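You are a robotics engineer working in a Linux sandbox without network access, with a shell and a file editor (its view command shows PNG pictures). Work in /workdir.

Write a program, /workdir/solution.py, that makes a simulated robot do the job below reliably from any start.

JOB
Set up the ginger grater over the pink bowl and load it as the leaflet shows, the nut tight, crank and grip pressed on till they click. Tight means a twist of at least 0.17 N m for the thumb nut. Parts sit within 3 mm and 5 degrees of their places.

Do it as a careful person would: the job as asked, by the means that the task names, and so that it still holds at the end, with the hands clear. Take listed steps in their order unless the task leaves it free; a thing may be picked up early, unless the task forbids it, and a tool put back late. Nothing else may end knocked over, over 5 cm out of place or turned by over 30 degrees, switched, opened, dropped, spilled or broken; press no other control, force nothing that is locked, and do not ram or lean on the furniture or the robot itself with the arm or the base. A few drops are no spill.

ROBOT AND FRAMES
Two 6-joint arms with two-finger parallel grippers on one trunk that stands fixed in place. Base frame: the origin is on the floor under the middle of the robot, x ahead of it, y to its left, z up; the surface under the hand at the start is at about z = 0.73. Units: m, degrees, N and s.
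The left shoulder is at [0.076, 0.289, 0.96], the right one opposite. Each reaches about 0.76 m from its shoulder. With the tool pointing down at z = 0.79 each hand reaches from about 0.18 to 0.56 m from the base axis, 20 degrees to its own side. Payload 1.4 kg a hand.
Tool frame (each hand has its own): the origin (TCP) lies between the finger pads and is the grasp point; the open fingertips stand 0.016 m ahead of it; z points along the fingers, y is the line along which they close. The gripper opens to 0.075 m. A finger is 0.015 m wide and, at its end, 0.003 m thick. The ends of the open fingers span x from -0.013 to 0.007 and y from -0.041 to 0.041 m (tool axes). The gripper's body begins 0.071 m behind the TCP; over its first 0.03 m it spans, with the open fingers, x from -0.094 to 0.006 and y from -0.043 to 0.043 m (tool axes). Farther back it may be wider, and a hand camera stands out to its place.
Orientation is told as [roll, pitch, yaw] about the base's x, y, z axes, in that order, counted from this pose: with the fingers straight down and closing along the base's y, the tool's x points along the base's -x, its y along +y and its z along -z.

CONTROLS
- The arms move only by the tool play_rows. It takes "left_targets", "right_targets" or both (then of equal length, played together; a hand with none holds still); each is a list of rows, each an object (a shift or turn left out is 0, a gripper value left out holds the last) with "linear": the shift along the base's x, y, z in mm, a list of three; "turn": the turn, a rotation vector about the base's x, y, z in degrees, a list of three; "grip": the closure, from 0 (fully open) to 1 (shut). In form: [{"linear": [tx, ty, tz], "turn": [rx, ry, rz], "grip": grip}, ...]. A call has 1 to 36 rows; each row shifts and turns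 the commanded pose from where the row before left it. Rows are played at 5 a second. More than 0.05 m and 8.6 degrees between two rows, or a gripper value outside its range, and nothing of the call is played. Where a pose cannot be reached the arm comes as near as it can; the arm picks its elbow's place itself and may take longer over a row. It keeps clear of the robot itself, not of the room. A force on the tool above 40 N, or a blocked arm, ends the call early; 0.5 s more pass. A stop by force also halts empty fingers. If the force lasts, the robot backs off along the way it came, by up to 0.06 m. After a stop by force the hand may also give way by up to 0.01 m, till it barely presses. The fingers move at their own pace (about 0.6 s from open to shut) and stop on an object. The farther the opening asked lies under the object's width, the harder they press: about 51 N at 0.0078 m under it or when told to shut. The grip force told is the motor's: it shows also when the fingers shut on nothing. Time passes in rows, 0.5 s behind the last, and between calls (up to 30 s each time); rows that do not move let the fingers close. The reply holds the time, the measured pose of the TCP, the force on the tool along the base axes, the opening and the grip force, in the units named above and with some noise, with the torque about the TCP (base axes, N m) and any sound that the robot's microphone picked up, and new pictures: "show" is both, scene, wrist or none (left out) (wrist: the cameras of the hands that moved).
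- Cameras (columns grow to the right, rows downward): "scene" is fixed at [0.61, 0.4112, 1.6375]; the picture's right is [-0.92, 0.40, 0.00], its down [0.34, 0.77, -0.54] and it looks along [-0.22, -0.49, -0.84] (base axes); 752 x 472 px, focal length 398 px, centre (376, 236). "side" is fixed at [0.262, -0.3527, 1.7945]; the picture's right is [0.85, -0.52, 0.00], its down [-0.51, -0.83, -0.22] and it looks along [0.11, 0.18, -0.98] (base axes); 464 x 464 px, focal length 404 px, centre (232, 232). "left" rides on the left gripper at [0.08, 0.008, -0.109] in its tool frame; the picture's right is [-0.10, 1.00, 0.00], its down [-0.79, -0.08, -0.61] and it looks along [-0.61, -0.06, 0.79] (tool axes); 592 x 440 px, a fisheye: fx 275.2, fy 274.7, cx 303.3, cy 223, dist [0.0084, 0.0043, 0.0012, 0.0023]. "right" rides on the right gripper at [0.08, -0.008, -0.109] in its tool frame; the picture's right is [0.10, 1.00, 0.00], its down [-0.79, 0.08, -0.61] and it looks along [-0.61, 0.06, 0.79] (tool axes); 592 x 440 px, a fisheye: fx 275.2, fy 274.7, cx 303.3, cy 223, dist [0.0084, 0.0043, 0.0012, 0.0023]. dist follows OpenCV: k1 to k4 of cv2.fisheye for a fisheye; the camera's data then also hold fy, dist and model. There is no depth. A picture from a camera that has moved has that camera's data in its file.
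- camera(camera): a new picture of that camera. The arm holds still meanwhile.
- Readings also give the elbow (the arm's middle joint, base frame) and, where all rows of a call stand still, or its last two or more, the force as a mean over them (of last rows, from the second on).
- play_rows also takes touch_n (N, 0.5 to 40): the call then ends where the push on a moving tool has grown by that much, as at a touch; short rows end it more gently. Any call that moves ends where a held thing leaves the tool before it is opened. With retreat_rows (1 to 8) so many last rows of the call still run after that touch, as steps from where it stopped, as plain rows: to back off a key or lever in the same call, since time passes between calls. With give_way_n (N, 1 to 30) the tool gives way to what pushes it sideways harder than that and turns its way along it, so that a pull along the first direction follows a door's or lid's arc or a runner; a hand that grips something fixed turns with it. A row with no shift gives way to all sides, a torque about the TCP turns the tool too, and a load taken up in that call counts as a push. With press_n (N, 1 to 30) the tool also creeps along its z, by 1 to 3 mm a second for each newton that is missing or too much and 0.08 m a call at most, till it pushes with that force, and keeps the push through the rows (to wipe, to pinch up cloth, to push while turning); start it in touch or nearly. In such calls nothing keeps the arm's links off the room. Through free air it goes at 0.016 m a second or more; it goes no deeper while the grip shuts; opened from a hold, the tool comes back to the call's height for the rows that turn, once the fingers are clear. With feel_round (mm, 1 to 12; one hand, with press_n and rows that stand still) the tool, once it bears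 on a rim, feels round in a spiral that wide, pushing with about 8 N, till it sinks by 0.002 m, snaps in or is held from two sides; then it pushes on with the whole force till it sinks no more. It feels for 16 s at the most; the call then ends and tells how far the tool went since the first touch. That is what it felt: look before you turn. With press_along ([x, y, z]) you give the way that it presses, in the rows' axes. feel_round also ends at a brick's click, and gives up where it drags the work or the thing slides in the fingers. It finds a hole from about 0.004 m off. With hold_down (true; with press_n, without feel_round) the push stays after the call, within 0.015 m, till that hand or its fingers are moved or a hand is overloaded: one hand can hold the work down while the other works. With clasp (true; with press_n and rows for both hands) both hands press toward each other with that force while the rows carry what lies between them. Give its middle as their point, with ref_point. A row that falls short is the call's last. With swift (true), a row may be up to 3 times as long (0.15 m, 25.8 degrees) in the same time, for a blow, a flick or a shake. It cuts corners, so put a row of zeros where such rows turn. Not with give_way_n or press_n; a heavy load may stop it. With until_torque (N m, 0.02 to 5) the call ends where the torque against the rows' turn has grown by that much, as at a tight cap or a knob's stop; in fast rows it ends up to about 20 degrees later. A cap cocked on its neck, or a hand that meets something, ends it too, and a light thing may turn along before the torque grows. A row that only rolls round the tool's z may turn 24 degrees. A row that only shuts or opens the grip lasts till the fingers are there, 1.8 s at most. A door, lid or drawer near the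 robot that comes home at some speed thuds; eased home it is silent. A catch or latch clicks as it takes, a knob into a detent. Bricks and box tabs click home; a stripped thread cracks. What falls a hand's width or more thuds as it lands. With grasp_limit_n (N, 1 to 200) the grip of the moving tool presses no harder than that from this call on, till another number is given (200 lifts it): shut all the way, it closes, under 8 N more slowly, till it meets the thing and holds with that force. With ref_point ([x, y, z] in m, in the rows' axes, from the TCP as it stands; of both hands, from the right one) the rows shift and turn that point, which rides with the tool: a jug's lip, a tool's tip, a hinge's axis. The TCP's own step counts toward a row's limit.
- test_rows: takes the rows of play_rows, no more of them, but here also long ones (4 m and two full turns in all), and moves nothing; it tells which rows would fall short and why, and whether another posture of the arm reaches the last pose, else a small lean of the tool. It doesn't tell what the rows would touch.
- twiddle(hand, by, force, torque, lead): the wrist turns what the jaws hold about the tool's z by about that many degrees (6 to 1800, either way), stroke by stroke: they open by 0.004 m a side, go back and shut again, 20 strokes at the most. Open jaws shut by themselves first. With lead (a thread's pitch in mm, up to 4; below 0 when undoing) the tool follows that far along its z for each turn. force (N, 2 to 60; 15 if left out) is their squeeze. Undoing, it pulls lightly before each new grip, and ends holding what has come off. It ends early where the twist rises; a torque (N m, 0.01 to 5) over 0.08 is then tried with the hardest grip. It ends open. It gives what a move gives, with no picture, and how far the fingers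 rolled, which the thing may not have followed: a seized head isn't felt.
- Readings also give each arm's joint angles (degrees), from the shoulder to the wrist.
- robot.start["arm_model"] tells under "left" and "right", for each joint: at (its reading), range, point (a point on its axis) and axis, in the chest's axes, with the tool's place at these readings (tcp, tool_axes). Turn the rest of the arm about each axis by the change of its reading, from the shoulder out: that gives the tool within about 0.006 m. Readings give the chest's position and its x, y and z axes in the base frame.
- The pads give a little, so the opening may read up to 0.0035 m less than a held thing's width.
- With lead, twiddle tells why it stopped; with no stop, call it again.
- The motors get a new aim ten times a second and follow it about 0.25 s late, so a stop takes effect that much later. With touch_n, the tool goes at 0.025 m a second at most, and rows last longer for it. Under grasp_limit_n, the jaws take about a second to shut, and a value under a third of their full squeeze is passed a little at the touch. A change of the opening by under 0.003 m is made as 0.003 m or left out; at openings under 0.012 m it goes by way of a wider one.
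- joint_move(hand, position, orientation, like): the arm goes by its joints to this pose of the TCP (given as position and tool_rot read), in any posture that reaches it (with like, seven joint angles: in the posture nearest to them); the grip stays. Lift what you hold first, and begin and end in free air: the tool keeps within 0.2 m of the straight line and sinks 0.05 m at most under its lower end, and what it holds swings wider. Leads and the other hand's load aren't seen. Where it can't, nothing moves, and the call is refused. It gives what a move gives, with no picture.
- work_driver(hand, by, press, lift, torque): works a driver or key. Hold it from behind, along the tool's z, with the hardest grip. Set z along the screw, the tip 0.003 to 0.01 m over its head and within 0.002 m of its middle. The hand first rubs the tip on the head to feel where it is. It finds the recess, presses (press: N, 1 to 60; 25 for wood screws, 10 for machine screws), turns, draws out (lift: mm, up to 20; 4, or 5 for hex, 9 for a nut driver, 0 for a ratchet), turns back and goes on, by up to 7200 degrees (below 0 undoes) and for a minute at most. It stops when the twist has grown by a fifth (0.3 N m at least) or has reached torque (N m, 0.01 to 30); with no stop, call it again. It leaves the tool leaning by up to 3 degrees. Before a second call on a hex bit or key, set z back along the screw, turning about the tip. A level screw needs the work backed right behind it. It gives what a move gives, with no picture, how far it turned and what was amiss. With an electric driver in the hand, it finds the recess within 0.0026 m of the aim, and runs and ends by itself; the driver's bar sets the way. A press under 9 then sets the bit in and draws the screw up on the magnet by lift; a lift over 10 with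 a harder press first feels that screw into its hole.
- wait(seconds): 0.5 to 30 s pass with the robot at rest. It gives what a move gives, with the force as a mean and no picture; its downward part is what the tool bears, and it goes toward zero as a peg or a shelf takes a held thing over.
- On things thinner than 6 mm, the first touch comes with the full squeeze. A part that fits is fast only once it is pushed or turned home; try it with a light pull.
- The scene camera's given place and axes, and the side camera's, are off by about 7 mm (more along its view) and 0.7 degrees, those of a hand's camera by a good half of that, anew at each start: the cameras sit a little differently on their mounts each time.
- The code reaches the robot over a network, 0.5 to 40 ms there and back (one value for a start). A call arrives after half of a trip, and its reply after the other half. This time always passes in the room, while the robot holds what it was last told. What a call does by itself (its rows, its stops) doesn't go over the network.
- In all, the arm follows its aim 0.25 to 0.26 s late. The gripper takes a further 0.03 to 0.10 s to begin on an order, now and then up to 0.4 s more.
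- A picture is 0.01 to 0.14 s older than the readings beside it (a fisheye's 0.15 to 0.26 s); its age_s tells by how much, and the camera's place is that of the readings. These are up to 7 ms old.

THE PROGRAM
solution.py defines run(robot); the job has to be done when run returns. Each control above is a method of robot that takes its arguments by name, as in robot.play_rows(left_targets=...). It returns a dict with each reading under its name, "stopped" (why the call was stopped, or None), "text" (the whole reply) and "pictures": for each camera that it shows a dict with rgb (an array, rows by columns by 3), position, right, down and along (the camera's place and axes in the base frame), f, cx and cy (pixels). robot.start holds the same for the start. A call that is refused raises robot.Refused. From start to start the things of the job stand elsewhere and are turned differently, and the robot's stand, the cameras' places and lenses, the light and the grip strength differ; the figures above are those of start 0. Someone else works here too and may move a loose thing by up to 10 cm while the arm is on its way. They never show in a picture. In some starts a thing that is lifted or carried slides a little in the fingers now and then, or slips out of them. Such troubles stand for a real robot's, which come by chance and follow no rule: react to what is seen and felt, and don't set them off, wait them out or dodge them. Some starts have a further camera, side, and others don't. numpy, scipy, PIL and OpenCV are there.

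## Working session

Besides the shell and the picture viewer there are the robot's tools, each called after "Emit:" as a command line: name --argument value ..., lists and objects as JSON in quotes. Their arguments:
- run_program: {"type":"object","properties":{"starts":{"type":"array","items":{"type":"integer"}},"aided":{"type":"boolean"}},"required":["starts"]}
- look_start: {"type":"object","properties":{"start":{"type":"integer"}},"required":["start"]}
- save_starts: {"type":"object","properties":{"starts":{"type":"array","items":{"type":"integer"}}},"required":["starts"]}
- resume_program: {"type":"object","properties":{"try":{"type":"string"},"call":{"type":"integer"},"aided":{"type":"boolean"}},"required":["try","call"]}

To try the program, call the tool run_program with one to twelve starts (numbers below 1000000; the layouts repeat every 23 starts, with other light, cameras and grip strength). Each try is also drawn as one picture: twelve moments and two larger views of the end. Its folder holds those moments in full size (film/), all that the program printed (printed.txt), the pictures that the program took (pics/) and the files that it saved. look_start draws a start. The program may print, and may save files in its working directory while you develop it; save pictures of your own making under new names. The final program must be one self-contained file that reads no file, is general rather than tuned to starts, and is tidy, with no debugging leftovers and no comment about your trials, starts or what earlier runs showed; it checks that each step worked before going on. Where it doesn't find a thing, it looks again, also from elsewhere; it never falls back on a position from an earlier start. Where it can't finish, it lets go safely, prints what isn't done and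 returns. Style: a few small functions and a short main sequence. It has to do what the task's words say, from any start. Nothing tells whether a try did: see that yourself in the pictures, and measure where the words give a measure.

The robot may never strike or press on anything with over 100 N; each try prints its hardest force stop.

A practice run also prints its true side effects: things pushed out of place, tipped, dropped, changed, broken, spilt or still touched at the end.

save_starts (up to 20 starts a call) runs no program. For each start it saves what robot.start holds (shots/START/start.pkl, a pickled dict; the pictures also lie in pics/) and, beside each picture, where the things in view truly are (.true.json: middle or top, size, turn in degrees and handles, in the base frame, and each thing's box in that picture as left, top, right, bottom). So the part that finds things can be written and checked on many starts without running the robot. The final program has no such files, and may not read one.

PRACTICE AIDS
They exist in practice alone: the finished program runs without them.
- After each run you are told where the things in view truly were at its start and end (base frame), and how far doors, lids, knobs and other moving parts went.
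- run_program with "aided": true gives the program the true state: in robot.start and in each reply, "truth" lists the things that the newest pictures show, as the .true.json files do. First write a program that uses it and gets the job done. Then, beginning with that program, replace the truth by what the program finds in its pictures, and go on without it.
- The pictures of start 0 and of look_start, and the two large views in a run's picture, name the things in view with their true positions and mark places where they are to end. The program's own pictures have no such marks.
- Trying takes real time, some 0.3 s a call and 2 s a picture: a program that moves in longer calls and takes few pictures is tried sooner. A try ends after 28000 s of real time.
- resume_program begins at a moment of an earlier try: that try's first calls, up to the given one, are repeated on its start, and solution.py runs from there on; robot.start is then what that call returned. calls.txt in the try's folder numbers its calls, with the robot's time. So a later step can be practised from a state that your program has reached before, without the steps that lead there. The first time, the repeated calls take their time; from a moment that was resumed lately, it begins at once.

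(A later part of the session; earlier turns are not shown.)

```bash
cd /workdir; Y='miss\|> twist\| = \|> let_go\|> inspect\|> fetch' C=130 ./S 045_start0 | head -70; grep " = " runs/045_start0/log.txt | awk '{printf "%s ",$3}'; echo;  grep " = " runs/045_start6/log.txt | awk '{printf "%s ",$3}'; grep "plan" runs/045_start6/log.txt
```

```text
 0 STEP finding the parts
 17 base 2.6/0.32 bowl 2.7/1.51 drum 2.4/1.18 hous 2.0/0.34 colu 1.8/0.67 push 1.6/1.92 cran 2.2/0.36 ging 3.2/2.12 seco 2.6/1.99 
 17 SNAP 0 cpu 18.32 t 36.10
 17 STEP setting the base in reach
 19 plan [473.2 -4.2] 8.84 (0 497 -137 -58) (1 452 -59 -106) (housing crank)
 19 > clear_away housing
 21 > pick right housing [32.5 -6. 103.4 -110.4 110.4 29.6] 3.10
 34 > put_aside right ..
 34 > set_down right [584.8 -243.1 730. 0. 0. -130.5]
 39 slid 0.21 of 30 F -0.33
 44 plan [473.4 -4.3] 8.92 (0 496 -43 -15) (0 436 -147 -74) (1 457 -29 -111) ()
 44 > drag _ 0 [480.9-17.3j 488.4-30.3j 495.9-43.3j] [1.+0.j 1.-0.1j 1.-0.3j]
 47 SETBACK the base is not where it was
 56 plan [400.7 -63.9] 6.03 (0 513 -23 -2) (1 468 -23 -25) (0 506 -88 -54) (1 437 -30 -108) ()
 56 > drag _ 0 [414.8-58.7j 428.9-53.6j 443. -48.5j 457.1-43.4j 471.2-38.2j 485.3-33.1j 499.4-28.j 513.5-22.8j] [1.+0.1j 1.+0.1j 1
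 87 plan [503.6 -29.6] 0.44 (0 519 -118 -46) (1 439 -51 -107) (housing)
 87 > clear_away housing
 90 > pick right housing [2.7 -0. 59.8 177.3 -0. -31.3] 60.00
 104 > put_aside right ..
 104 > set_down right [585.5 -250. 730. 0. 0. -157.6]
 111 slid 4.63 of 30 F -0.19
 117 plan [504.3 -30.2] 0.83 (0 517 -104 -38) (1 437 -37 -96) (1 452 -11 -103) ()
 117 > drag _ 0 [506.9 -44.9j 509.5 -59.7j 512.1 -74.5j 514.7 -89.2j 517.3-104.j] [1. -0.1j 1. -0.3j 0.9-0.4j 0.9-0.5j 0.8-0.6j]
 141 plan [520.5 -102.5] -35.33 (1 429 -25 -101) (crank)
 141 > clear_away crank
 143 > pick right crank [-2.1 11.8 9. -10.7 122. -122.] 18
 158 > put_aside right ..
 158 > set_down right [416.5 -259.4 743. 84.7 -39.7 -47.2]
 164 slid 0.32 of 30 F 4.93
 170 plan [521.1 -102.5] -35.29 (1 429 -25 -101) ()
 170 > drag _ 1 [509.6-92.8j 498.1-83.2j 486.6-73.5j 475.2-63.9j 463.7-54.3j 452.2-44.6j 440.7-35.j 429.2-25.3j] [0.8-0.7j 0.7-0.7
 190 !! play_rows stopped in row 4 (right hand): the held thing left the tool; the commanded pose is now the measured one stopped 
 193 SETBACK a move was stopped: stopped in row 4 (right hand): the held thing left the tool; the commanded pose is now the measur
 197 plan [463.6 -73.6] -46.20 (0 486 -113 -59) (1 441 -35 -108) ()
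 197 > drag _ 0 [471.1 -86.6j 478.6 -99.6j 486.1-112.6j] [0.6-0.8j 0.6-0.8j 0.5-0.9j]
 217 plan [478.7 -105.1] -58.31 (1 434 -27 -107) ()
 217 > drag _ 1 [471.2-92.1j 463.7-79.1j 456.2-66.2j 448.7-53.2j 441.2-40.2j 433.7-27.2j] [0.4-0.9j 0.3-1.j 0.2-1.j 0. -1.j -0.1-1
 243 plan [421.9 -26.6] -99.97 ()
 243 SNAP 1 cpu 82.35 t 386.40
 243 STEP bowl
 246 > pick left bowl [-58.5 15.7 59.9 137.6 105.6 7.4] 4
 261 > enter left _ 0
 277 slid 3.92 of 3.18 F 1.73
 280 slid 0.91 of 3.90 F 3.53
 285 SNAP 2 cpu 86.82 t 437.10
 285 STEP column
 289 > pick right column [-6.1 11. 45.1 0. 130. 0.] 30
 305 > set_down right [481.3 -455. 730. 0. 0. 4.8]
 315 slid 12.83 of 30 F -0.69
 321 > pick right column [2.7 11. 47.5 177.3 -0. -31.3] 30
 338 > enter right _ 8.80
 354 slid 6.65 of 6.35 F -2.38
 362 slid 8.69 of 12.62 F 4.34
 367 SNAP 3 cpu 98.98 t 538.40
 367 STEP thumb nut
 372 > pick right nut [-0. -0. 22. 109.6 -142.8 0.] 24.20
 387 > start_nut right _
 390 > enter right _ 5.30
 408 slid 6.28 of 6.69 F 2.29
 415 slid 0.44 of 7 F 3.45
 415 > tighten right _
 664 SNAP 4 cpu 110.88 t 947.30
 666 END cpu 110.96
0.18 0.04 0.14 -0.00 0.16 -0.02 0.16 0.01 0.15 0.00 0.08 0.04 0.10 -0.06 0.12 -0.01 0.06 -0.04 0.08 -0.09 0.10 -0.07 0.10 -0.03 0.08 -0.05 0.05 -0.04 0.11 0.01 0.08 -0.05 0.13 -0.05 0.10 -0.06 0.07 -0.08 0.08 0.01 0.09 -0.06 0.09 -0.07 0.09 -0.12 0.10 -0.05 0.02 -0.07 0.08 -0.11 0.06 -0.06 0.06 -0.09 0.05 -0.07 0.06 -0.08 0.06 -0.09 0.16 0.02 0.21 -0.03 0.32 0.41 
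0.15 -0.04 0.03 -0.04 0.08 -0.05 0.08 0.01 0.05 -0.01 0.02 -0.05 0.06 -0.03 0.09 -0.00 0.06 0.02 0.10 0.02 0.14 0.02 0.18 0.04 0.16 0.19 0.17 0.19 0.14 0.14 0.17 0.16 0.10 0.10 0.15 0.13 0.01 0.15 -0.02 0.10 -0.02 0.11 0.00 0.10 0.05 0.16 -0.01 0.16 0.03 0.11 0.02 0.09 -0.00 0.08 0.01 0.07 0.03 0.21 0.06 0.15 0.20 0.09 0.11 0.10 0.14 0.13 0.13 0.12 0.12 0.10 0.09 -0.01 0.10 0.05 0.11 0.03 0.21 0.04 0.19 0.14 0.12 0.18 0.16 0.13 0.17 0.16 0.17 0.22 0.15 0.20 0.08 0.17 0.04 0.20 0.10 0.22 0.26 0.23 0.19 0.22 0.23 0.26 0.33 0.40   24 plan [485.9 109.5] -10.96 (1 415 84 -57) (0 358 36 -96) ()
  49 plan [414.2 74.2] -47.82 (1 392 113 -65) (0 376 25 -97) ()
  72 plan [391.6 100.3] -59.35 (0 379 26 -90) (1 371 39 -99) ()
  96 plan [377.5 35.3] -82.15 (1 372 65 -97) ()
 116 plan [366. 62.5] -86.10 ()
```

```bash
cd /workdir; C=120 ./L 045_start0 256 290 | grep -v "miss\|grp"; grep "see . bowl" runs/045_start0/log.txt | tail -1; cd dev; N=330 python3 show.py '045_start0' 270-285 2>&1 | tail -3
```

```text
 0 STEP finding the parts
 259 see l bowl 0.74 77 d [1. -0.4 1. 2.2 3.9 -0.] sd 2.37 err [9.2 7.9 -0.7]
 261 > enter left _ 0
 262 see l base 0.96 130 d [0.4 0.4 -0.7 0.1 0.1 -0.9] sd 4.47 err [11.8 3.5 2.4]
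 262 see l bowl 0.72 74 d [0.6 -0.4 -0. 0.1 0.2 0.] sd 0.82 err [11.5 5.1 0.2]
 262 > frame_mouth left _
 264 see r base 0.81 239 d [-2.2 2.3 -0.2 0.1 0.3 -0.] sd 5.93 err [12.5 3.7 2.4]
 264 see r bowl 0.74 67 d [-0. -0.1 0.9 0.3 0.7 -0.1] sd 1.21 err [12.2 5.2 0.7]
 267 see l base 0.92 126 d [-0.1 -0.1 -0.5 -0. 0. -0.] sd 1.25 err [12.7 3.7 2.3]
 267 see l bowl 0.71 73 d [0.3 -0.2 -0.1 -0. 0. 0.] sd 0.61 err [12.3 5.4 0.2]
 268 see r base 0.84 224 d [-0.3 0.4 -0.3 0.1 -0. 0.] sd 0.65 err [12.8 3.7 2.3]
 268 see r bowl 0.73 72 d [-0.3 0.1 0.4 0.1 0.4 -0.] sd 0.84 err [12.3 5.5 0.4]
 271 see l base 0.92 129 d [-1.1 1.2 0. 0.1 0.1 0.1] sd 0.69 err [12.9 3.7 2.3]
 271 see l bowl 0.71 74 d [0.3 -0.2 -0.1 0. 0. 0.] sd 0.50 err [12.4 6.5 0.1]
 272 see r base 0.82 223 d [-0.1 0.2 -0.2 0. -0. 0.] sd 0.44 err [12.9 3.8 2.3]
 272 see r bowl 0.72 69 d [-0.1 -0.1 0.1 0.1 0.1 -0.] sd 0.66 err [12.4 6.5 0.1]
 277 slid 3.92 of 3.18 F 1.73
 280 slid 0.91 of 3.90 F 3.53
 280 > let_go left base
 283 > confirm _
 284 see l base 0.96 204 d [0.7 -0.7 0.3 0. 0.1 -0.] sd 0.96 err [12.9 3.9 2.3]
 284 see l bowl 0.80 93 d [0.7 0.8 0.7 0.4 -0.1 -0.] sd 0.65 err [11.3 5.3 0.6]
 285 see r base 0.84 216 d [-0.1 0.3 -0.2 0.1 0. -0.] sd 0.38 err [12.9 3.9 2.3]
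 285 see r bowl 0.74 74 d [0.6 0.6 -0.1 0.4 -0.5 -0.] sd 0.49 err [11.3 5.3 0.6]
 285 SNAP 2 cpu 86.82 t 437.10
 285 STEP column
 285 > fetch column _
 285 > inspect column
 289 > scan _
 289 see r column 0.45 24 d [-1.6 -0.6 0. -0. -0.1 0.4] sd 30.41 err [-62.8 -199.4 0.]
 289 see r column 0.70 119 d [-0.7 -0.6 1.8 0.1 -0.5 0.] sd 30.48 err [18.9 -16. 0.]
 289 > find column
 289 > pick right column [-6.1 11. 45.1 0. 130. 0.] 30
 285   see r bowl 0.74 74 d [ 0.6 0.6 -0.1 0.4 -0.5 -0. ] sd 0.49 err [11.3 5.3 0.6]
```

View /workdir/v/a.png

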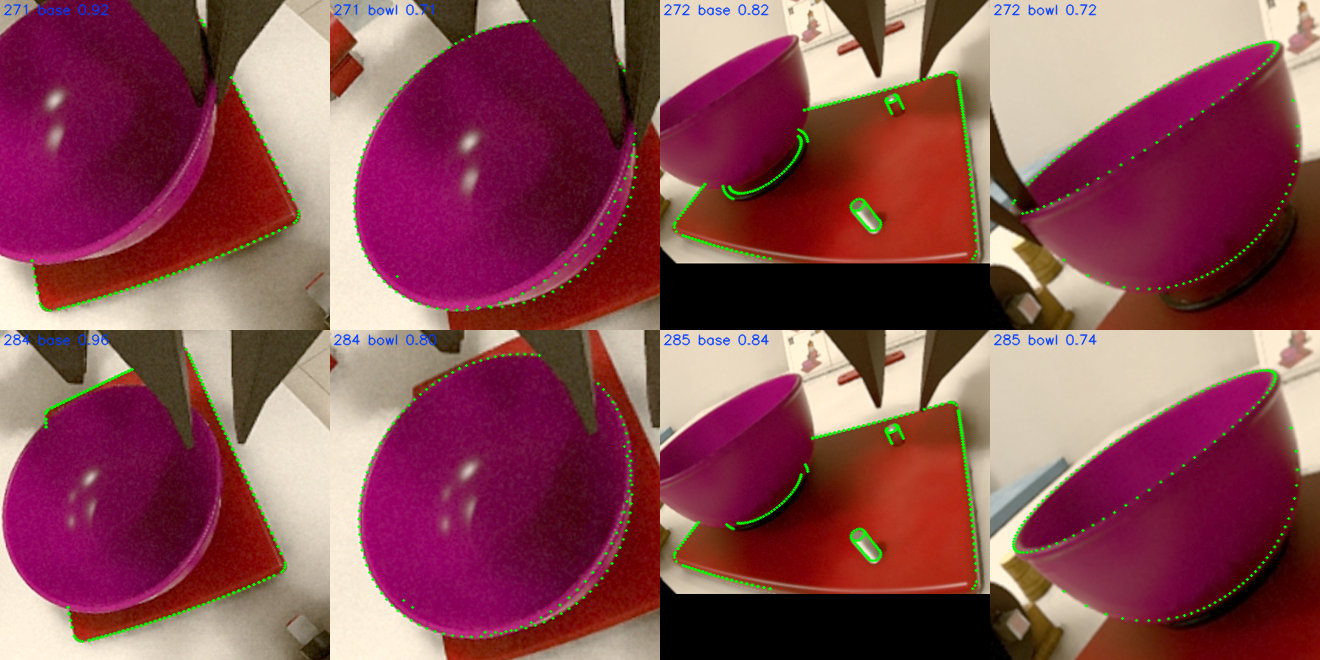

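```bash
cd /workdir; ls runs/045_start0/ runs/045_start0/pics | sed -n 1,16p | tr '\n' ' '; ./L 045_start0 270 283 | grep miss; cd dev; cat > t_rel.py <<'E'
exec(open('load.py').read())
d=glob.glob(f'../runs/{sys.argv[1]}')[0]; R=pickle.load(open(d+'/rec.pkl','rb'))[0]
for r in R:
    if r['name']==sys.argv[2]:
        for q in R:
            if q['name']==sys.argv[3] and q['k']==r['k']: print(r['n'],r['cam'],to_step(inv(q['pose'])@r['pose'])[:3].round(1),(inv(q['pose'])@r['pose'])[:2,2].round(3)*57)
E
python3 t_rel.py 045_start0 bowl base; python3 t_rel.py 045_start6 bowl base | tail -3
```

```text
runs/045_start0/: calls.txt film film.png log.txt pics printed.txt rec.pkl solution.py  runs/045_start0/pics: 000_left.json 000_left.png 000_right.json 000_right.png 000_scene.json  274 miss [0.3 -0.1 3.2 0.2 0.1 0.2]
 277 miss [0.8 -0.7 -0.5 -0.1 -0.1 0.2]
 278 miss [1. -1. -0.1 -0.1 -0.2 0.1]
 280 miss [0.4 -0.9 -1. -0.2 -0.2 0.2]
 283 miss [0.4 -0.7 -0.5 -0.1 -0.3 0.3]
6 left [173.5 168.8  -0.9] [ 0.17 -0.29]
12 left [172.4 171.5  -0.3] [ 0.51 -0.46]
15 right [170.5 173.    0.7] [ 0.34 -0.29]
44 right [170.8 172.9   0.5] [ 0.74 -0.51]
53 left [239.7 231.2   2.1] [ 0.34 -0.63]
56 right [240.7 232.5  -2.2] [0.34 0.23]
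56 right [240.7 232.5  -2.4] [0.34 0.29]
85 right [113.2 220.5   0.9] [ 0.85 -0.23]
85 right [113.3 220.5   0.8] [ 0.85 -0.23]
87 right [113.7 222.    0.2] [ 0.68 -0.34]
117 right [113.9 220.4   0.9] [ 0.17 -0.34]
117 right [113.9 220.4   0.9] [ 0.17 -0.34]
243 right [-248.3  154.4    0.4] [-0.    0.17]
262 left [-40.8  -2.7  35.4] [0.51 0.85]
264 right [-40.7  -3.1  36.5] [0.68 1.37]
267 left [-38.7  -1.8  22.5] [0.06 0.11]
268 right [-38.9  -2.4  23. ] [0.17 0.51]
271 left [-37.5  -0.1  23.2] [-0.17 -0.06]
272 right [-38.   -0.   23.6] [-0.06  0.17]
284 left [-38.6   1.1  16.1] [-0.23 -0.4 ]
285 right [-38.2   0.6  15.8] [-0.63 -0.63]
142 right [-40.4  -1.2  20.8] [ 0.4 -0. ]
154 left [-39.2  -0.1  15.7] [-0.4  -0.06]
155 right [-38.7   0.4  15. ] [-0.29  0.23]
```

View /workdir/runs/045_start0/film.png

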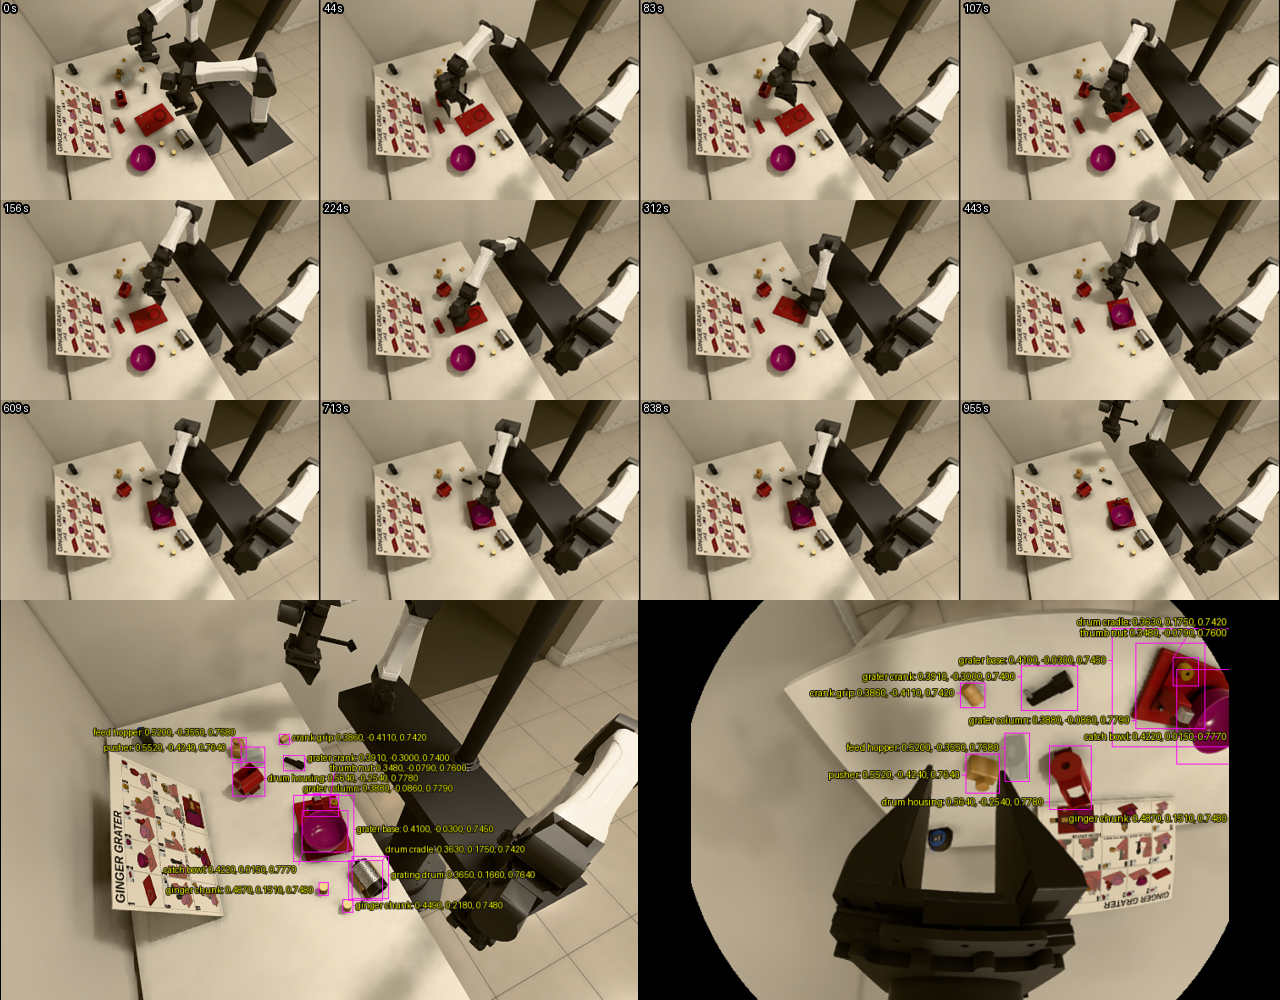

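```bash
cd /workdir/dev; python3 - <<'E'
from sub import *
sub('hooks.py','''    def keep(s,r):
''','''    def keep(s,r):
        for t in r.get('truth') or []:
            old=[np.subtract(t['centre'],u['centre'])*1000 for u in _D.truth.get(t['name'],[])]
            held=[_NAMES[a.held.name] for a in _D.world.arms if a.held] if _D.world else []
            if old and 'ginger' not in t['name'] and t['name'] not in held and t['name'] not in _D.was and norm(min(old,key=norm))>2.3: log('MOVED',t['name'],min(old,key=norm))
            (_D.was.add if t['name'] in held else _D.was.discard)(t['name'])
''')
sub('hooks.py','class _D: last=-99;','class _D: was=set(); last=-99;')
sub('hooks.py',"a if a.size<9 else '..'","a if a.size<9 and a.dtype!=complex else '..'")
E
cat > t_arc.py <<'E'
exec(open('t_dbg.py').read())
for run in ('045_start0','045_start6'):
    w,_=state(run,'3'); a=w.right; seat=Seat(w.nut,w.base,shift(60,-52.1,22.4),9.3); g=NUT.grasps[UPRIGHT][0]
    arc=free_arc(a,seat,g); print(arc[0],arc[-1]); A=np.arange(0,-360,-15); T=seat.pose@turn('z',A)@g
    print(' '.join(f'{x:4.0f}' for x in A))
    for row in [slack(a.joints_for(T)),slack(w.left.joints_for(T))]+[gap_to([(t.shape,t.pose)],*hand_balls(T,31)) for t in (w.bowl,w.column)][:2*(run[-1]=='0')]: print(' '.join(f'{x:4.0f}' for x in row))
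E
python3 t_arc.py
```

```text
-105 -180
   0  -15  -30  -45  -60  -75  -90 -105 -120 -135 -150 -165 -180 -195 -210 -225 -240 -255 -270 -285 -300 -315 -330 -345
 -18  -34  -51  -60  -43  -26  -10    6   22   37   44   42   41   40   39   39   39   40   41   42   43   29   14   -2
  21   24   27   30   16    1  -15  -31  -48  -64  -47  -31  -15    1   16   29   26   23   20   17   14   13   16   18
  27   27   26   25   25   22   14   13   12    9    8    3    3    6    9    5    2    5   10   12   13   16   21   26
   3    3    5    7    7    7    7    7    7    7    5    3    3    0    0   -4   -5   -3   -0   -3   -5   -4    0    0
-110 -180
   0  -15  -30  -45  -60  -75  -90 -105 -120 -135 -150 -165 -180 -195 -210 -225 -240 -255 -270 -285 -300 -315 -330 -345
 -15  -31  -48  -63  -46  -29  -13    3   18   33   45   43   42   41   40   40   41   41   42   44   45   32   17    1
  37   38   40   41   30   15   -1  -17  -33  -50  -61  -45  -28  -12    4   19   34   40   38   37   36   35   35   36
```

```bash
cd /workdir/dev; python3 - <<'E'
from sub import *
sub('77','''    free = (slack(joints) > 6) & (gap_to(obstacles(arm.world, seat.thing), *hand_balls(arm.links(joints)[-1], 31)) > 2)
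''','''    hand, bowl = hand_balls(arm.links(joints)[-1], 31), arm.world.bowl
    free = (slack(joints) > 5) & (gap_to(obstacles(arm.world, seat.thing), *hand) > 2) & (gap_to([(bowl.shape, bowl.pose)], *hand) > 8)
''')
redef('77','tighten','''
def tighten(arm, seat):
    """Runs the nut down with a grip that slips before the thread suffers, and then measures the twist.
    The wrist's own friction adds up to 0.2 N m to what is measured."""
    arc, twists = free_arc(arm, seat, NUT.grasps[UPRIGHT][0]), [0, 0]
    if not arm.busy:
        take_hold(arm, seat.thing, inv(seat.thing.pose) @ seat.pose @ shift(z=1.5) @ turn("z", arc[0]) @ NUT.grasps[UPRIGHT][0], 24.2)
    for stroke in range(2800 // max(arc[0] - arc[-1] - 8, 25)):
        regrip_nut(arm, seat, arc[0], 35)
        if stroke % 8 == 7:
            look(arm, seat.host)
        if twist(arm, seat.pose, arc[0] - arc[-1] - 5 * (stroke % 3), 0) > 0.17:
            regrip_nut(arm, seat, arc[0], 200)
            twists.append(0)
            for _ in itertools.takewhile(lambda _: twists[-1] < 0.48, arc[1:]):
                twists[-1] = max(twists[-1], twist(arm, seat.pose, 7, 0, lead=True))
            if twists[-1] >= 0.48 or min(twists[-3:]) > 0.37:
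                return
    raise Setback("the nut does not get tight")
''')
sub('75','''    glide(arm, seat.over(18))
    nudge(arm, seat.over(14))
    slide(arm, -EYE[2, :3], 30, 1)
''','''    glide(arm, seat.over(16))
    for height in (12, 8, 5):
        nudge(arm, seat.over(height))
    slide(arm, -EYE[2, :3], 16, 2)
''')
sub('fake.py','(30,1): length=14','(16,2): length=5')
sub('76','FRICTION_RADIUS = 85','FRICTION_RADIUS = 90')
sub('76','    for move in moves:\n','    for move in [*moves, moves[-1] + 8 * unit(moves[-1])]:\n')
sub('75','''    watch(seat, [arm])
    frame_mouth(arm, seat)
''','''    watch(seat, [arm])
    frame_mouth(arm, seat)
    if not any(look(each, seat.host) for each in (arm.other, arm)):
        raise Setback(f"the {seat.host.name} is not where it was")
''')
sub('80','for _ in range(5):','for _ in range(8):')
E
grep -n "def twist" -A8 ../src/77_nut.py | tail -4
cat > t_why3.py <<'E'
exec(open('fake.py').read().split("if __name__==")[0])
w=one(15); t=w.drum; a=w.left
sp=free_spots(t); th=grasp_costs(a,t,sp,LIFT).min(1); print(len(sp),np.isfinite(th).any(1).sum())
here=np.isfinite(grasp_costs(a,t,[t.pose],LIFT)[0].min(0)); print('first',np.isfinite(th[:,here]).any(1).sum())
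for roll in (0,9,18,27):
    c=Seat(w.drum,w.housing,DRUM_PLACE@turn("z",-roll),70,clear=38,mouth=-25,short=10,arm=w.left).costs(a); ok=np.isfinite(c); print(roll,np.flatnonzero(ok),np.isfinite(th[:,ok]).any(1).sum())
whynot(a,t,pose=sp[0],n=2)
E
python3 t_why3.py
```

```text
21-    return (arm.aim - arm.read)[5] * STIFFNESS[5] / 1000
22-
23-
24-def start_nut(arm, seat):Traceback (most recent call last):
  File "/workdir/dev/t_why3.py", line 2, in <module>
    w=one(15); t=w.drum; a=w.left
  File "<string>", line 46, in one
  File "/tmp/_lib.py", line 1703, in fit_nut
    tighten(arm, seat)
    ~~~~~~~^^^^^^^^^^^
  File "<string>", line 40, in f
  File "/tmp/_lib.py", line 1692, in tighten
    twists[-1] = max(twists[-1], twist(arm, seat.pose, 7, 0, lead=True))
                                 ~~~~~^^^^^^^^^^^^^^^^^^^^^^^^^^^^^^^^^
TypeError: _twist() got an unexpected keyword argument 'lead'
```

```bash
cd /workdir/dev; sed -i 's/twist(arm, seat.pose, 7, 0, lead=True)/twist(arm, seat.pose, 5, 0)/' ../src/77_nut.py; python3 t_why3.py
```

```text
15 calls 184 drags 1 downs 1 lim 0 site [425.  12.] -113.0 11s ['drum: no grasp suits the drum', 'FAILED']
79 54
first 0
0 [  8   9  10  11  12  13  14  22  23  24  25  26  27  44  45  46  47  48  49  50  58  59  60  61  62  63  79 115 151 152 153 154 155 156 166 167 168 169 187 188 189 190 191 192 202 203 204 205 224
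 225 226 227 228 229 230 238 239 240 241 260 261 262 263 264 265 266 274 275 276 277 296 297 298 299 300 301 302 310 311 312 313 332 333 334 335 336 337 338 346 347 348 349 368 369 370 371 372 373
 374 382 383 384 385 386 404 405 406 407 408 409 410 418 419 420 421 422] 37
9 [  7   8   9  10  11  12  13  14  22  23  24  25  26  27  43  44  45  46  47  48  49  50  58  59  60  61  62  63  82  83  84  85  95  96  97 118 119 120 121 131 132 133 152 153 154 167 168 169 188
 189 190 203 204 205 223 224 225 226 227 228 229 238 239 240 241 259 260 261 262 263 264 265 274 275 276 277 296 297 298 299 300 301 302 310 311 312 313 332 333 334 335 336 337 338 346 347 348 349
 367 368 369 370 371 372 373 374 382 383 384 385 403 404 405 406 407 408 409 410 418 419 420 421] 34
18 [  8   9  10  11  12  13  14  22  23  24  25  44  45  46  47  48  49  50  58  59  60  61  79  80  81  82  83  84  85  86  94  95  96  97  98  99 115 116 117 118 119 120 121 122 130 131 132 133 134
 135 223 224 225 226 227 238 239 240 241 259 260 261 262 263 274 275 276 277 296 297 298 299 300 301 302 310 311 312 313 332 333 334 335 336 337 338 346 347 348 349 368 369 370 371 372 373 374 382
 383 384 385 404 405 406 407 408 409 410 418 419 420 421] 31
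27 [  8   9  10  11  12  13  14  22  23  24  25  44  45  46  47  48  49  50  58  59  60  61  79  80  81  82  83  84  85  86  94  95  96  97  99 115 116 117 118 119 120 121 122 130 131 132 133 135 153
 154 155 156 157 158 166 167 168 169 170 189 190 191 192 193 194 202 203 204 205 206 223 224 225 226 239 240 241 259 260 261 262 275 276 277 295 296 297 298 299 300 301 310 311 312 313 331 332 333
 334 335 336 337 346 347 348 349 368 369 370 371 372 373 374 382 383 384 385 404 405 406 407 408 409 410 418 419 420 421] 37
reach 210 sound 210
  gap -11.5 75.0 [-0.6 -0.5 -0.6] [-35.  59.  85. -15. -18. -25.] slack 55.1 [('bowl', -8.0, [50.0, 0.0, -128.0]), ('housing', -6.9, [20.0, 0.0, -135.0]), ('column', -11.5, [84.0, -0.0, -113.0])] fence 130.0
  gap -11.5 75.0 [-0.6 -0.5 -0.6] [-35.  59.  85. -15. -18. -25.] slack 55.1 [('bowl', -8.0, [50.0, 0.0, -128.0]), ('housing', -6.9, [20.0, 0.0, -135.0]), ('column', -11.5, [84.0, 0.0, -113.0])] fence 130.0
```

```bash
cd /workdir/dev; python3 - <<'E'
from sub import *
sub('30','[shift(z=26.8) @ turn("y", -87.4)]','[shift(z=28.5) @ turn("y", -90), shift(z=26.8) @ turn("y", -87.4)]')
E
./F 15; sed -i 's/^_STOP=.*/_STOP=None/' m.py; python3 build.py m
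```

```text
15 calls 533 drags 1 downs 6 lim 0 site [425.  12.] -113.0 26s []
```

Emit:
run_program --starts '[0,6,9,15]' --aided true

```text
start 0: the program ran to its end; ended at 1493 s after 1132 calls; force stops 0; side effects: none; picture: runs/046_start0/film.png
truly, at the start (base frame, m): grater base middle [0.462, -0.01, 0.745], turned 8.0 degrees; catch bowl middle [0.605, 0.185, 0.76], turned 108.0 degrees; grater column middle [0.667, -0.059, 0.765], turned -173.0 degrees; drum housing middle [0.602, -0.198, 0.778], turned -95.0 degrees; grating drum middle [0.365, 0.166, 0.764], turned 98.0 degrees; feed hopper middle [0.52, -0.355, 0.758], turned 180.0 degrees; ginger chunk middle [0.449, 0.218, 0.748], turned 70.0 degrees; ginger chunk middle [0.487, 0.151, 0.748], turned -65.0 degrees; pusher middle [0.552, -0.424, 0.764], turned 57.0 degrees; thumb nut middle [0.477, -0.558, 0.739], turned -2.0 degrees; grater crank middle [0.435, -0.243, 0.74], turned 63.0 degrees; crank grip middle [0.386, -0.411, 0.742], turned 21.0 degrees; drum cradle middle [0.363, 0.175, 0.742], turned -82.0 degrees
truly, at the end (base frame, m): grater base middle [0.428, -0.06, 0.745], turned -104.0 degrees; catch bowl middle [0.438, -0.022, 0.774], turned 78.0 degrees; grater column middle [0.403, -0.116, 0.779], turned -104.0 degrees; drum housing middle [0.414, -0.113, 0.844], turned -102.0 degrees; grating drum middle [0.415, -0.11, 0.847], turned -100.0 degrees; feed hopper middle [0.52, -0.355, 0.758], turned 180.0 degrees; ginger chunk middle [0.449, 0.218, 0.748], turned 70.0 degrees; ginger chunk middle [0.487, 0.151, 0.748], turned -65.0 degrees; pusher middle [0.552, -0.424, 0.764], turned 57.0 degrees; thumb nut middle [0.364, -0.106, 0.76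], turned -138.0 degrees; grater crank middle [0.428, -0.316, 0.74], turned -50.0 degrees; crank grip middle [0.386, -0.411, 0.742], turned 21.0 degrees; drum cradle middle [0.363, 0.175, 0.742], turned -82.0 degrees
setting the base in reach: the housing is not where it was
setting the base in reach: a move was stopped: stopped in row 1 (right hand): the held thing left the tool; the commanded pose is now the measured one
crank: the fingers did not close on the crank
crank: the fingers did not close on the crank
crank: the fingers did not close on the crank
crank: the fingers did not close on the crank
crank: the fingers did not close on the crank
crank: the fingers did not close on the crank
crank: the fingers did not close on the crank
crank: the fingers did not close on the crank
Not done: crank, grip, letting the crank hang, hopper, first ginger, second ginger, pusher

start 6: the program ran to its end; ended at 1025 s after 770 calls; force stops 0; side effects: none; picture: runs/046_start6/film.png
truly, at the start (base frame, m): grater base middle [0.476, 0.113, 0.745], turned -11.0 degrees; catch bowl middle [0.338, 0.487, 0.76], turned -154.0 degrees; grater column middle [0.385, -0.218, 0.765], turned 4.0 degrees; drum housing middle [0.374, -0.34, 0.778], turned 30.0 degrees; grating drum middle [0.304, 0.282, 0.764], turned 76.0 degrees; feed hopper middle [0.512, -0.069, 0.758], turned 171.0 degrees; ginger chunk middle [0.486, 0.411, 0.748], turned -59.0 degrees; ginger chunk middle [0.47, 0.503, 0.748], turned 117.0 degrees; pusher middle [0.598, -0.305, 0.764], turned -84.0 degrees; thumb nut middle [0.504, -0.327, 0.739], turned -168.0 degrees; grater crank middle [0.3, -0.219, 0.74], turned 91.0 degrees; crank grip middle [0.486, -0.259, 0.742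], turned 105.0 degrees; drum cradle middle [0.306, 0.291, 0.742], turned -104.0 degrees
truly, at the end (base frame, m): grater base middle [0.353, 0.046, 0.745], turned -97.0 degrees; catch bowl middle [0.359, 0.084, 0.774], turned 133.0 degrees; grater column middle [0.334, -0.012, 0.779], turned -97.0 degrees; drum housing middle [0.345, -0.008, 0.844], turned -96.0 degrees; grating drum middle [0.346, -0.004, 0.847], turned 173.0 degrees; feed hopper middle [0.512, -0.069, 0.758], turned 171.0 degrees; ginger chunk middle [0.486, 0.411, 0.748], turned -59.0 degrees; ginger chunk middle [0.47, 0.503, 0.748], turned 117.0 degrees; pusher middle [0.598, -0.305, 0.764], turned -84.0 degrees; thumb nut middle [0.294, -0.006, 0.76], turned -160.0 degrees; grater crank middle [0.332, -0.063, 0.822], turned 173.0 degrees; crank grip middle [0.322, -0.084, 0.792], turned -11.0 degrees; drum cradle middle [0.306, 0.291, 0.742], turned -104.0 degrees
setting the base in reach: a move was stopped: stopped in row 2 (right hand): the held thing left the tool; the commanded pose is now the measured one
grip: the right hand cannot get at the grip
grip: the right hand cannot get at the grip
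grip: the right hand cannot get at the grip
grip: the right hand cannot get at the grip
grip: the right hand cannot get at the grip
grip: the right hand cannot get at the grip
grip: the right hand cannot get at the grip
grip: the right hand cannot get at the grip
Not done: grip, letting the crank hang, hopper, first ginger, second ginger, pusher

start 9: the program ran to its end; ended at 5013 s after 3032 calls; force stops 0; side effects: none; picture: runs/046_start9/film.png
truly, at the start (base frame, m): grater base middle [0.479, 0.054, 0.745], turned 15.0 degrees; catch bowl middle [0.552, 0.291, 0.76], turned 167.0 degrees; grater column middle [0.687, 0.073, 0.765], turned 140.0 degrees; drum housing middle [0.507, -0.124, 0.778], turned 38.0 degrees; grating drum middle [0.422, 0.237, 0.764], turned 95.0 degrees; feed hopper middle [0.644, -0.088, 0.758], turned 83.0 degrees; ginger chunk middle [0.665, 0.273, 0.748], turned 76.0 degrees; ginger chunk middle [0.672, 0.339, 0.748], turned -54.0 degrees; pusher middle [0.399, -0.319, 0.764], turned 121.0 degrees; thumb nut middle [0.468, -0.216, 0.739], turned -148.0 degrees; grater crank middle [0.774, -0.304, 0.74], turned 92.0 degrees; crank grip middle [0.555, -0.297, 0.742], turned -34.0 degrees; drum cradle middle [0.421, 0.247, 0.742], turned -85.0 degrees
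truly, at the end (base frame, m): grater base middle [0.42, 0.047, 0.745], turned -96.0 degrees; catch bowl middle [0.425, 0.085, 0.774], turned 149.0 degrees; grater column middle [0.402, -0.012, 0.779], turned -96.0 degrees; drum housing middle [0.434, -0.174, 0.776], turned 0.0 degrees; grating drum middle [0.422, 0.237, 0.764], turned 95.0 degrees; feed hopper middle [0.657, -0.07, 0.747], turned 81.0 degrees; ginger chunk middle [0.665, 0.273, 0.748], turned 76.0 degrees; ginger chunk middle [0.672, 0.339, 0.748], turned -54.0 degrees; pusher middle [0.399, -0.319, 0.764], turned 121.0 degrees; thumb nut middle [0.362, -0.007, 0.76], turned 42.0 degrees; grater crank middle [0.558, -0.096, 0.74], turned 44.0 degrees; crank grip middle [0.502, -0.296, 0.742], turned 10.0 degrees; drum cradle middle [0.421, 0.247, 0.742], turned -85.0 degrees
setting the base in reach: a move was stopped: stopped in row 5 (right hand): the held thing left the tool; the commanded pose is now the measured one
setting the base in reach: not found: hopper
setting the base in reach: not found: hopper
setting the base in reach: not found: hopper
setting the base in reach: not found: hopper
setting the base in reach: not found: hopper
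setting the base in reach: not found: hopper
column: the column sticks
column: the column does not go in
column: the column does not go in
thumb nut: the nut does not get tight
thumb nut: the nut does not get tight
housing: not found: housing
housing: not found: housing
housing: not found: housing
housing: not found: housing
housing: not found: housing
housing: not found: housing
housing: not found: housing
housing: not found: housing
Not done: housing, drum, crank, grip, letting the crank hang, hopper, first ginger, second ginger, pusher

start 15: the program ran to its end; ended at 1245 s after 487 calls; force stops 0; side effects: none; picture: runs/046_start15/film.png
truly, at the start (base frame, m): grater base middle [0.438, 0.086, 0.745], turned -152.0 degrees; catch bowl middle [0.591, -0.075, 0.76], turned -80.0 degrees; grater column middle [0.358, -0.083, 0.765], turned -136.0 degrees; drum housing middle [0.517, -0.224, 0.778], turned 133.0 degrees; grating drum middle [0.74, 0.228, 0.764], turned 36.0 degrees; feed hopper middle [0.428, -0.364, 0.758], turned 60.0 degrees; ginger chunk middle [0.629, 0.142, 0.748], turned -41.0 degrees; ginger chunk middle [0.603, 0.307, 0.748], turned -175.0 degrees; pusher middle [0.304, -0.36, 0.764], turned 130.0 degrees; thumb nut middle [0.408, -0.204, 0.739], turned 86.0 degrees; grater crank middle [0.26, -0.179, 0.74], turned 17.0 degrees; crank grip middle [0.183, -0.261, 0.742], turned -23.0 degrees
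truly, at the end (base frame, m): grater base middle [0.445, 0.002, 0.745], turned -110.0 degrees; catch bowl middle [0.591, -0.075, 0.76], turned -80.0 degrees; grater column middle [0.327, -0.233, 0.765], turned -89.0 degrees; drum housing middle [0.517, -0.224, 0.778], turned 133.0 degrees; grating drum middle [0.74, 0.228, 0.764], turned 36.0 degrees; feed hopper middle [0.428, -0.364, 0.758], turned 60.0 degrees; ginger chunk middle [0.629, 0.142, 0.748], turned -41.0 degrees; ginger chunk middle [0.603, 0.307, 0.748], turned -175.0 degrees; pusher middle [0.293, -0.029, 0.764], turned 73.0 degrees; thumb nut middle [0.408, -0.204, 0.739], turned 86.0 degrees; grater crank middle [0.26, -0.179, 0.74], turned 17.0 degrees; crank grip middle [0.183, -0.261, 0.742], turned -23.0 degrees; tape measure middle [0.382, -0.594, 0.763], turned -123.0 degrees
finding the parts: not found: drum
finding the parts: not found: drum
finding the parts: not found: drum
finding the parts: not found: drum
finding the parts: not found: drum
setting the base in reach: the right hand cannot get at the grip
setting the base in reach: the right hand cannot get at the grip
setting the base in reach: the right hand cannot get at the grip
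setting the base in reach: the right hand cannot get at the grip
setting the base in reach: the right hand cannot get at the grip
setting the base in reach: the right hand cannot get at the grip
setting the base in reach: the right hand cannot get at the grip
setting the base in reach: the right hand cannot get at the grip
Not done: setting the base in reach, bowl, column, thumb nut, housing, drum, crank, grip, letting the crank hang, hopper, first ginger, second ginger, pusher
```

```bash
cd /workdir; n=$(grep "STEP crank" runs/046_start0/log.txt | awk '{print $1}'); C=125 ./L 046_start0 $n $((n+30)) | grep "crank\|SETB\|MOVED\|!!" | head -14; echo; n=$(grep "STEP grip" runs/046_start6/log.txt | awk '{print $1}'); Y='miss' C=125 ./S 046_start6 $((n-70)) | head -32
```

```text
 939 STEP crank
 943 see r crank 0.77 77 d [0.2 -2. 0.5 0.2 -0.8 -0.4] sd 3.81 err [14.8 5.5 0.6]
 943 see r crank 0.76 77 d [0. -0.8 -0.4 0.3 -0.3 -0.1] sd 0.94 err [14.7 5.5 0.6]
 943 > fetch crank _
 943 > inspect crank
 946 see r crank 0.64 54 d [-1. -0.3 -0.5 -0.3 0.8 -0.2] sd 1.36 err [14.7 6.2 0.6]
 946 > find crank
 953 see l crank 0.63 24 d [0.2 -0. -0. -0. 0. 0.] sd 31.18 err [-259.9 479.2 0.6]
 953 > inspect crank
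 955 see l crank 0.00 0 d [-0. -0. 0. 0. 0. 0.] sd 30.91 err [-93.7 249.7 0.6]
 955 see l crank 0.00 0 d [-0. -0. 0. 0. 0. 0.] sd 30.91 err [-93.7 249.7 0.6]
 958 see l crank 0.74 20 d [-0.4 0.1 0.8 -0.1 0.9 0.] sd 31.85 err [-244.7 421.7 0.6]
 958 > inspect crank
 961 see l crank 0.00 0 d [0. 0. 0. 0. 0. 0.] sd 30.97 err [-51.4 189.9 0.6]

 0 STEP finding the parts
 661 MOVED grating drum [-1. -5. 0.]
 666 slid 8.27 of 20 F 8.82
 668 > enter right _ 6.90
 684 slid 10.13 of 8.50 F -0.79
 689 slid 5.61 of 8.77 F 7.36
 689 > let_go right drum
 694 > press_crank right crank
 711 slid 7.51 of 15 F 6.27
 718 !! play_rows None heard: snap
 722 SNAP 7 cpu 104.77 t 969.60
 722 STEP grip
 722 > fetch grip _
 722 > inspect grip
 724 > pick right grip [-8.9 0. 14.6 137.9 -0. 115.7] 25
 739 > enter right _ 9
 755 slid 8.36 of 7.38 F 5.71
 760 slid 4.79 of 12.54 F 6.53
 760 > let_go right crank
 765 > let_go left
 767 MOVED grater crank [-33. 4. -23.]
 767 MOVED crank grip [-69. 6. -49.]
 770 END cpu 110.22
```

```bash
cd /workdir; C=125 ./L 046_start0 962 1020 | grep "crank\|SETB\|MOVED\|!!" | sed 's/d \[[^]]*\]//' | head -22; cd dev;  N=260 PAD=25 python3 show.py '046_start0' 943:crank 946:crank 953:crank 958:crank 2>&1 | tail -3
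```

```text
 965 see r crank 0.80 44  sd 30.87 err [14.9 6.3 0.6]
 965 > inspect crank
 967 see r crank 0.80 84  sd 3.20 err [15.2 6.1 0.6]
 967 see r crank 0.82 87  sd 0.85 err [15. 6.3 0.6]
 967 > pick right crank [0. 11.3 31.5 90.7 -90.7 52.4] 8
 970 see r crank 0.78 94  sd 3.87 err [15.3 6.4 0.5]
 972 see r crank 0.83 108  sd 1.21 err [15.4 6.4 0.5]
 974 see r crank 0.81 112  sd 0.93 err [15.4 6.4 0.5]
 978 SETBACK the fingers did not close on the crank
 984 see r crank 0.87 93  sd 0.65 err [16.2 6.6 0.5]
 984 > fetch crank _
 984 > inspect crank
 987 see r crank 0.84 99  sd 3.21 err [16.2 6.6 0.4]
 987 see r crank 0.85 100  sd 0.74 err [16.2 6.5 0.4]
 987 > find crank
 987 > pick right crank [0. 11.3 31.5 90.7 -90.7 52.4] 8
 990 see r crank 0.79 92  sd 3.39 err [16.2 6.6 0.4]
 992 see r crank 0.82 112  sd 1.26 err [16.2 6.6 0.4]
 994 see r crank 0.80 110  sd 0.95 err [16.2 6.7 0.5]
 998 SETBACK the fingers did not close on the crank
1003 see r crank 0.78 75  sd 0.58 err [16.1 5.9 0.4]
1003 > fetch crank _
```

View /workdir/v/a.png

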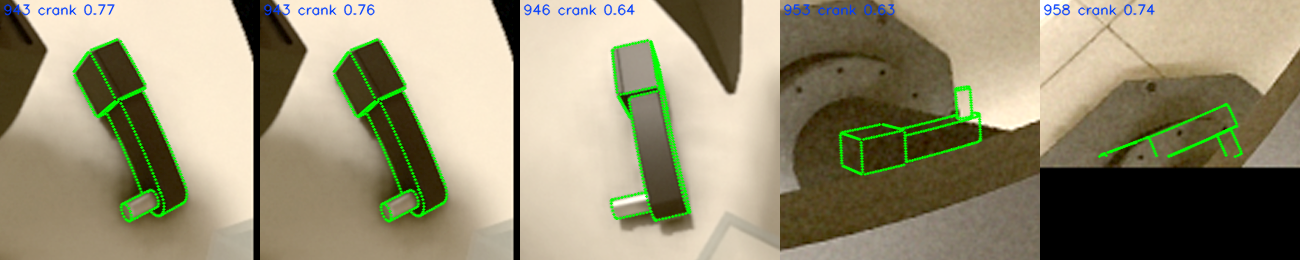

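```bash
cd /workdir/dev; python3 - <<'E'
from sub import *
sub('30','pinch((0, 0, 25), yaw, bite=3)','pinch((56, 0, 24), yaw, bite=3)')
sub('70','''        return
    alike = ''','''        return
    if len(view.camera.world.table) and on_top(view.camera.world, spot[None]) < -110:
        return
    alike = ''')
sub('70','(found.score > 0.65 and found.support > 18)','(found.score > SEEN + 2.5 / (found.support + 1))')
E
cat > t_why3.py <<'E'
exec(open('t_dbg.py').read())
w,_=state('046_start6','7'); w.grip.put(w.crank,GRIP_PLACE@shift(z=4),spread(0)); print(w.base.pose[:2,3],w.grip.pose[:3,3],w.crank.pose[:3,0])
whynot(w.right,w.grip,GRIP_CLAMP,spare=16,n=4); print(np.arange(-180,180,10)[sound_grasps(GRIP_CLAMP)[:36]])
E
python3 t_why3.py; cd ..;  Y='miss\|> twist\| = \|> let_go\|> inspect\|> fetch' C=110 ./S 046_start9 0 330 | head -60
```

```text
[361.3  43.5] [401.  -76.  843.8] [ 1.  -0.1 -0.1]
reach 10 sound 10
  gap 4.5 63 [-0.3 -0.  -1. ] [ 35.  29.  97.  42. -12.  39.] slack 43.6 [('crank', 4.5, [-7.0, 33.0, 9.0])] fence 247.0
  gap 4.5 63 [-0.1 -0.  -1. ] [32. 36. 85. 54. -5. 37.] slack 31.9 [('crank', 4.5, [-7.0, 33.0, 9.0])] fence 225.0
  gap 4.5 63 [ 0.1 -0.  -1. ] [30. 44. 73. 66.  1. 34.] slack 19.7 [('crank', 4.5, [-6.0, 34.0, 2.0])] fence 201.0
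  gap 4.5 63 [ 0.3 -0.  -1. ] [28. 55. 57. 80.  6. 32.] slack 6.2 [('crank', 4.5, [-7.0, 33.0, 9.0])] fence 162.0
[-180 -170 -160 -150 -140 -130 -120 -110 -100  -90  -80  -70  -60  -50  -40  -30  -20  -10    0   10   20   30   40   50   60   70   80   90  100  110  120  130  140  150  160  170]
 0 STEP finding the parts
 30 base 4.1/0.62 bowl 3.3/1.81 drum 3.1/3.06 hous 3.9/0.23 colu 2.6/0.39 push 4.8/4.22 cran 2.9/0.55 ging 1.2
 30 SNAP 0 cpu 33.32 t 81.20
 30 STEP setting the base in reach
 32 plan [484.8 57.7] 15.57 (0 519 29 -5) (1 477 44 -18) (0 493 -44 -57) (1 448 33 -98) ()
 32 > drag _ 0 .. ..
 44 MOVED grater base [7. -5. 0.]
 45 MOVED grater base [10. -7. 0.]
 46 MOVED grater base [13. -9. 0.]
 47 MOVED grater base [5. -6. 0.]
 52 plan [521. 31.7] -6.54 (1 498 -7 -29) (0 491 -52 -50) (1 438 39 -94) (housing)
 52 > clear_away housing
 55 > pick right housing [-2.7 0. 95.5 0. 160. 0.] 41.80
 70 > put_aside right ..
 70 > set_down right [563.5 -198. 730. 0. 0. 7.7]
 79 slid 2.29 of 16 F 0.51
 85 plan [521.1 31.9] -6.54 (1 479 17 -31) (0 489 -43 -56) (1 444 35 -97) ()
 85 > drag _ 1 .. ..
 100 MOVED grater base [-10. -6. 0.]
 101 MOVED grater base [-11. -10. 0.]
 102 MOVED grater base [-16. -9. 0.]
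 103 MOVED grater base [-5. -2. 0.]
 109 plan [479.9 4.9] -31.13 (1 488 49 -17) (0 470 -54 -65) (1 451 49 -105) ()
 109 > drag _ 1 .. ..
 124 MOVED grater base [2. 4. 0.]
 125 MOVED grater base [4. 9. 1.]
 126 MOVED grater base [3. 9. -1.]
 127 MOVED grater base [2. 11. 0.]
 128 MOVED grater base [2. 9. 0.]
 133 plan [492.2 48.3] -14.42 (0 477 -40 -56) (1 432 38 -97) ()
 133 > drag _ 0 .. ..
 144 MOVED grater base [1. -6. 0.]
 145 MOVED grater base [2. -21. 1.]
 146 MOVED grater base [0. -8. -1.]
 147 MOVED grater base [-4. -17. 1.]
 148 MOVED grater base [-3. -15. -1.]
 149 MOVED grater base [-4. -13. 1.]
 150 MOVED grater base [-4. -8. -1.]
 156 plan [480.7 -39.3] -59.82 (1 443 26 -95) ()
 156 > drag _ 1 .. ..
 171 MOVED grater base [-3. 2. 0.]
 172 MOVED grater base [-11. 9. 1.]
 173 MOVED grater base [-8. 13. -1.]
 174 MOVED grater base [-5. 8. 0.]
 174 !! play_rows stopped in row 5 (right hand): the held thing left the tool; the commanded pose is now the m
 177 SETBACK a move was stopped: stopped in row 5 (right hand): the held thing left the tool; the commanded po
 179 plan [453.4 -8.] -77.63 (1 446 36 -96) ()
 179 > drag _ 1 .. ..
 194 MOVED grater base [-3. 6. 0.]
 195 MOVED grater base [-7. 14. 0.]
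 196 MOVED grater base [-3. 7. 0.]
 197 MOVED grater base [-7. 15. 1.]
 198 MOVED grater base [-5. 11. -1.]
 203 plan [429.4 45.3] -82.00 (0 452 26 -79) (1 437 52 -94) ()
 203 > drag _ 0 .. ..
 220 MOVED grater base [3. -1. 0.]
 221 MOVED grater base [9. -7. 0.]
 222 MOVED grater base [8. -6. 0.]
 228 plan [451.8 28.8] -79.42 (1 437 55 -95) ()
 228 > drag _ 1 .. ..
```

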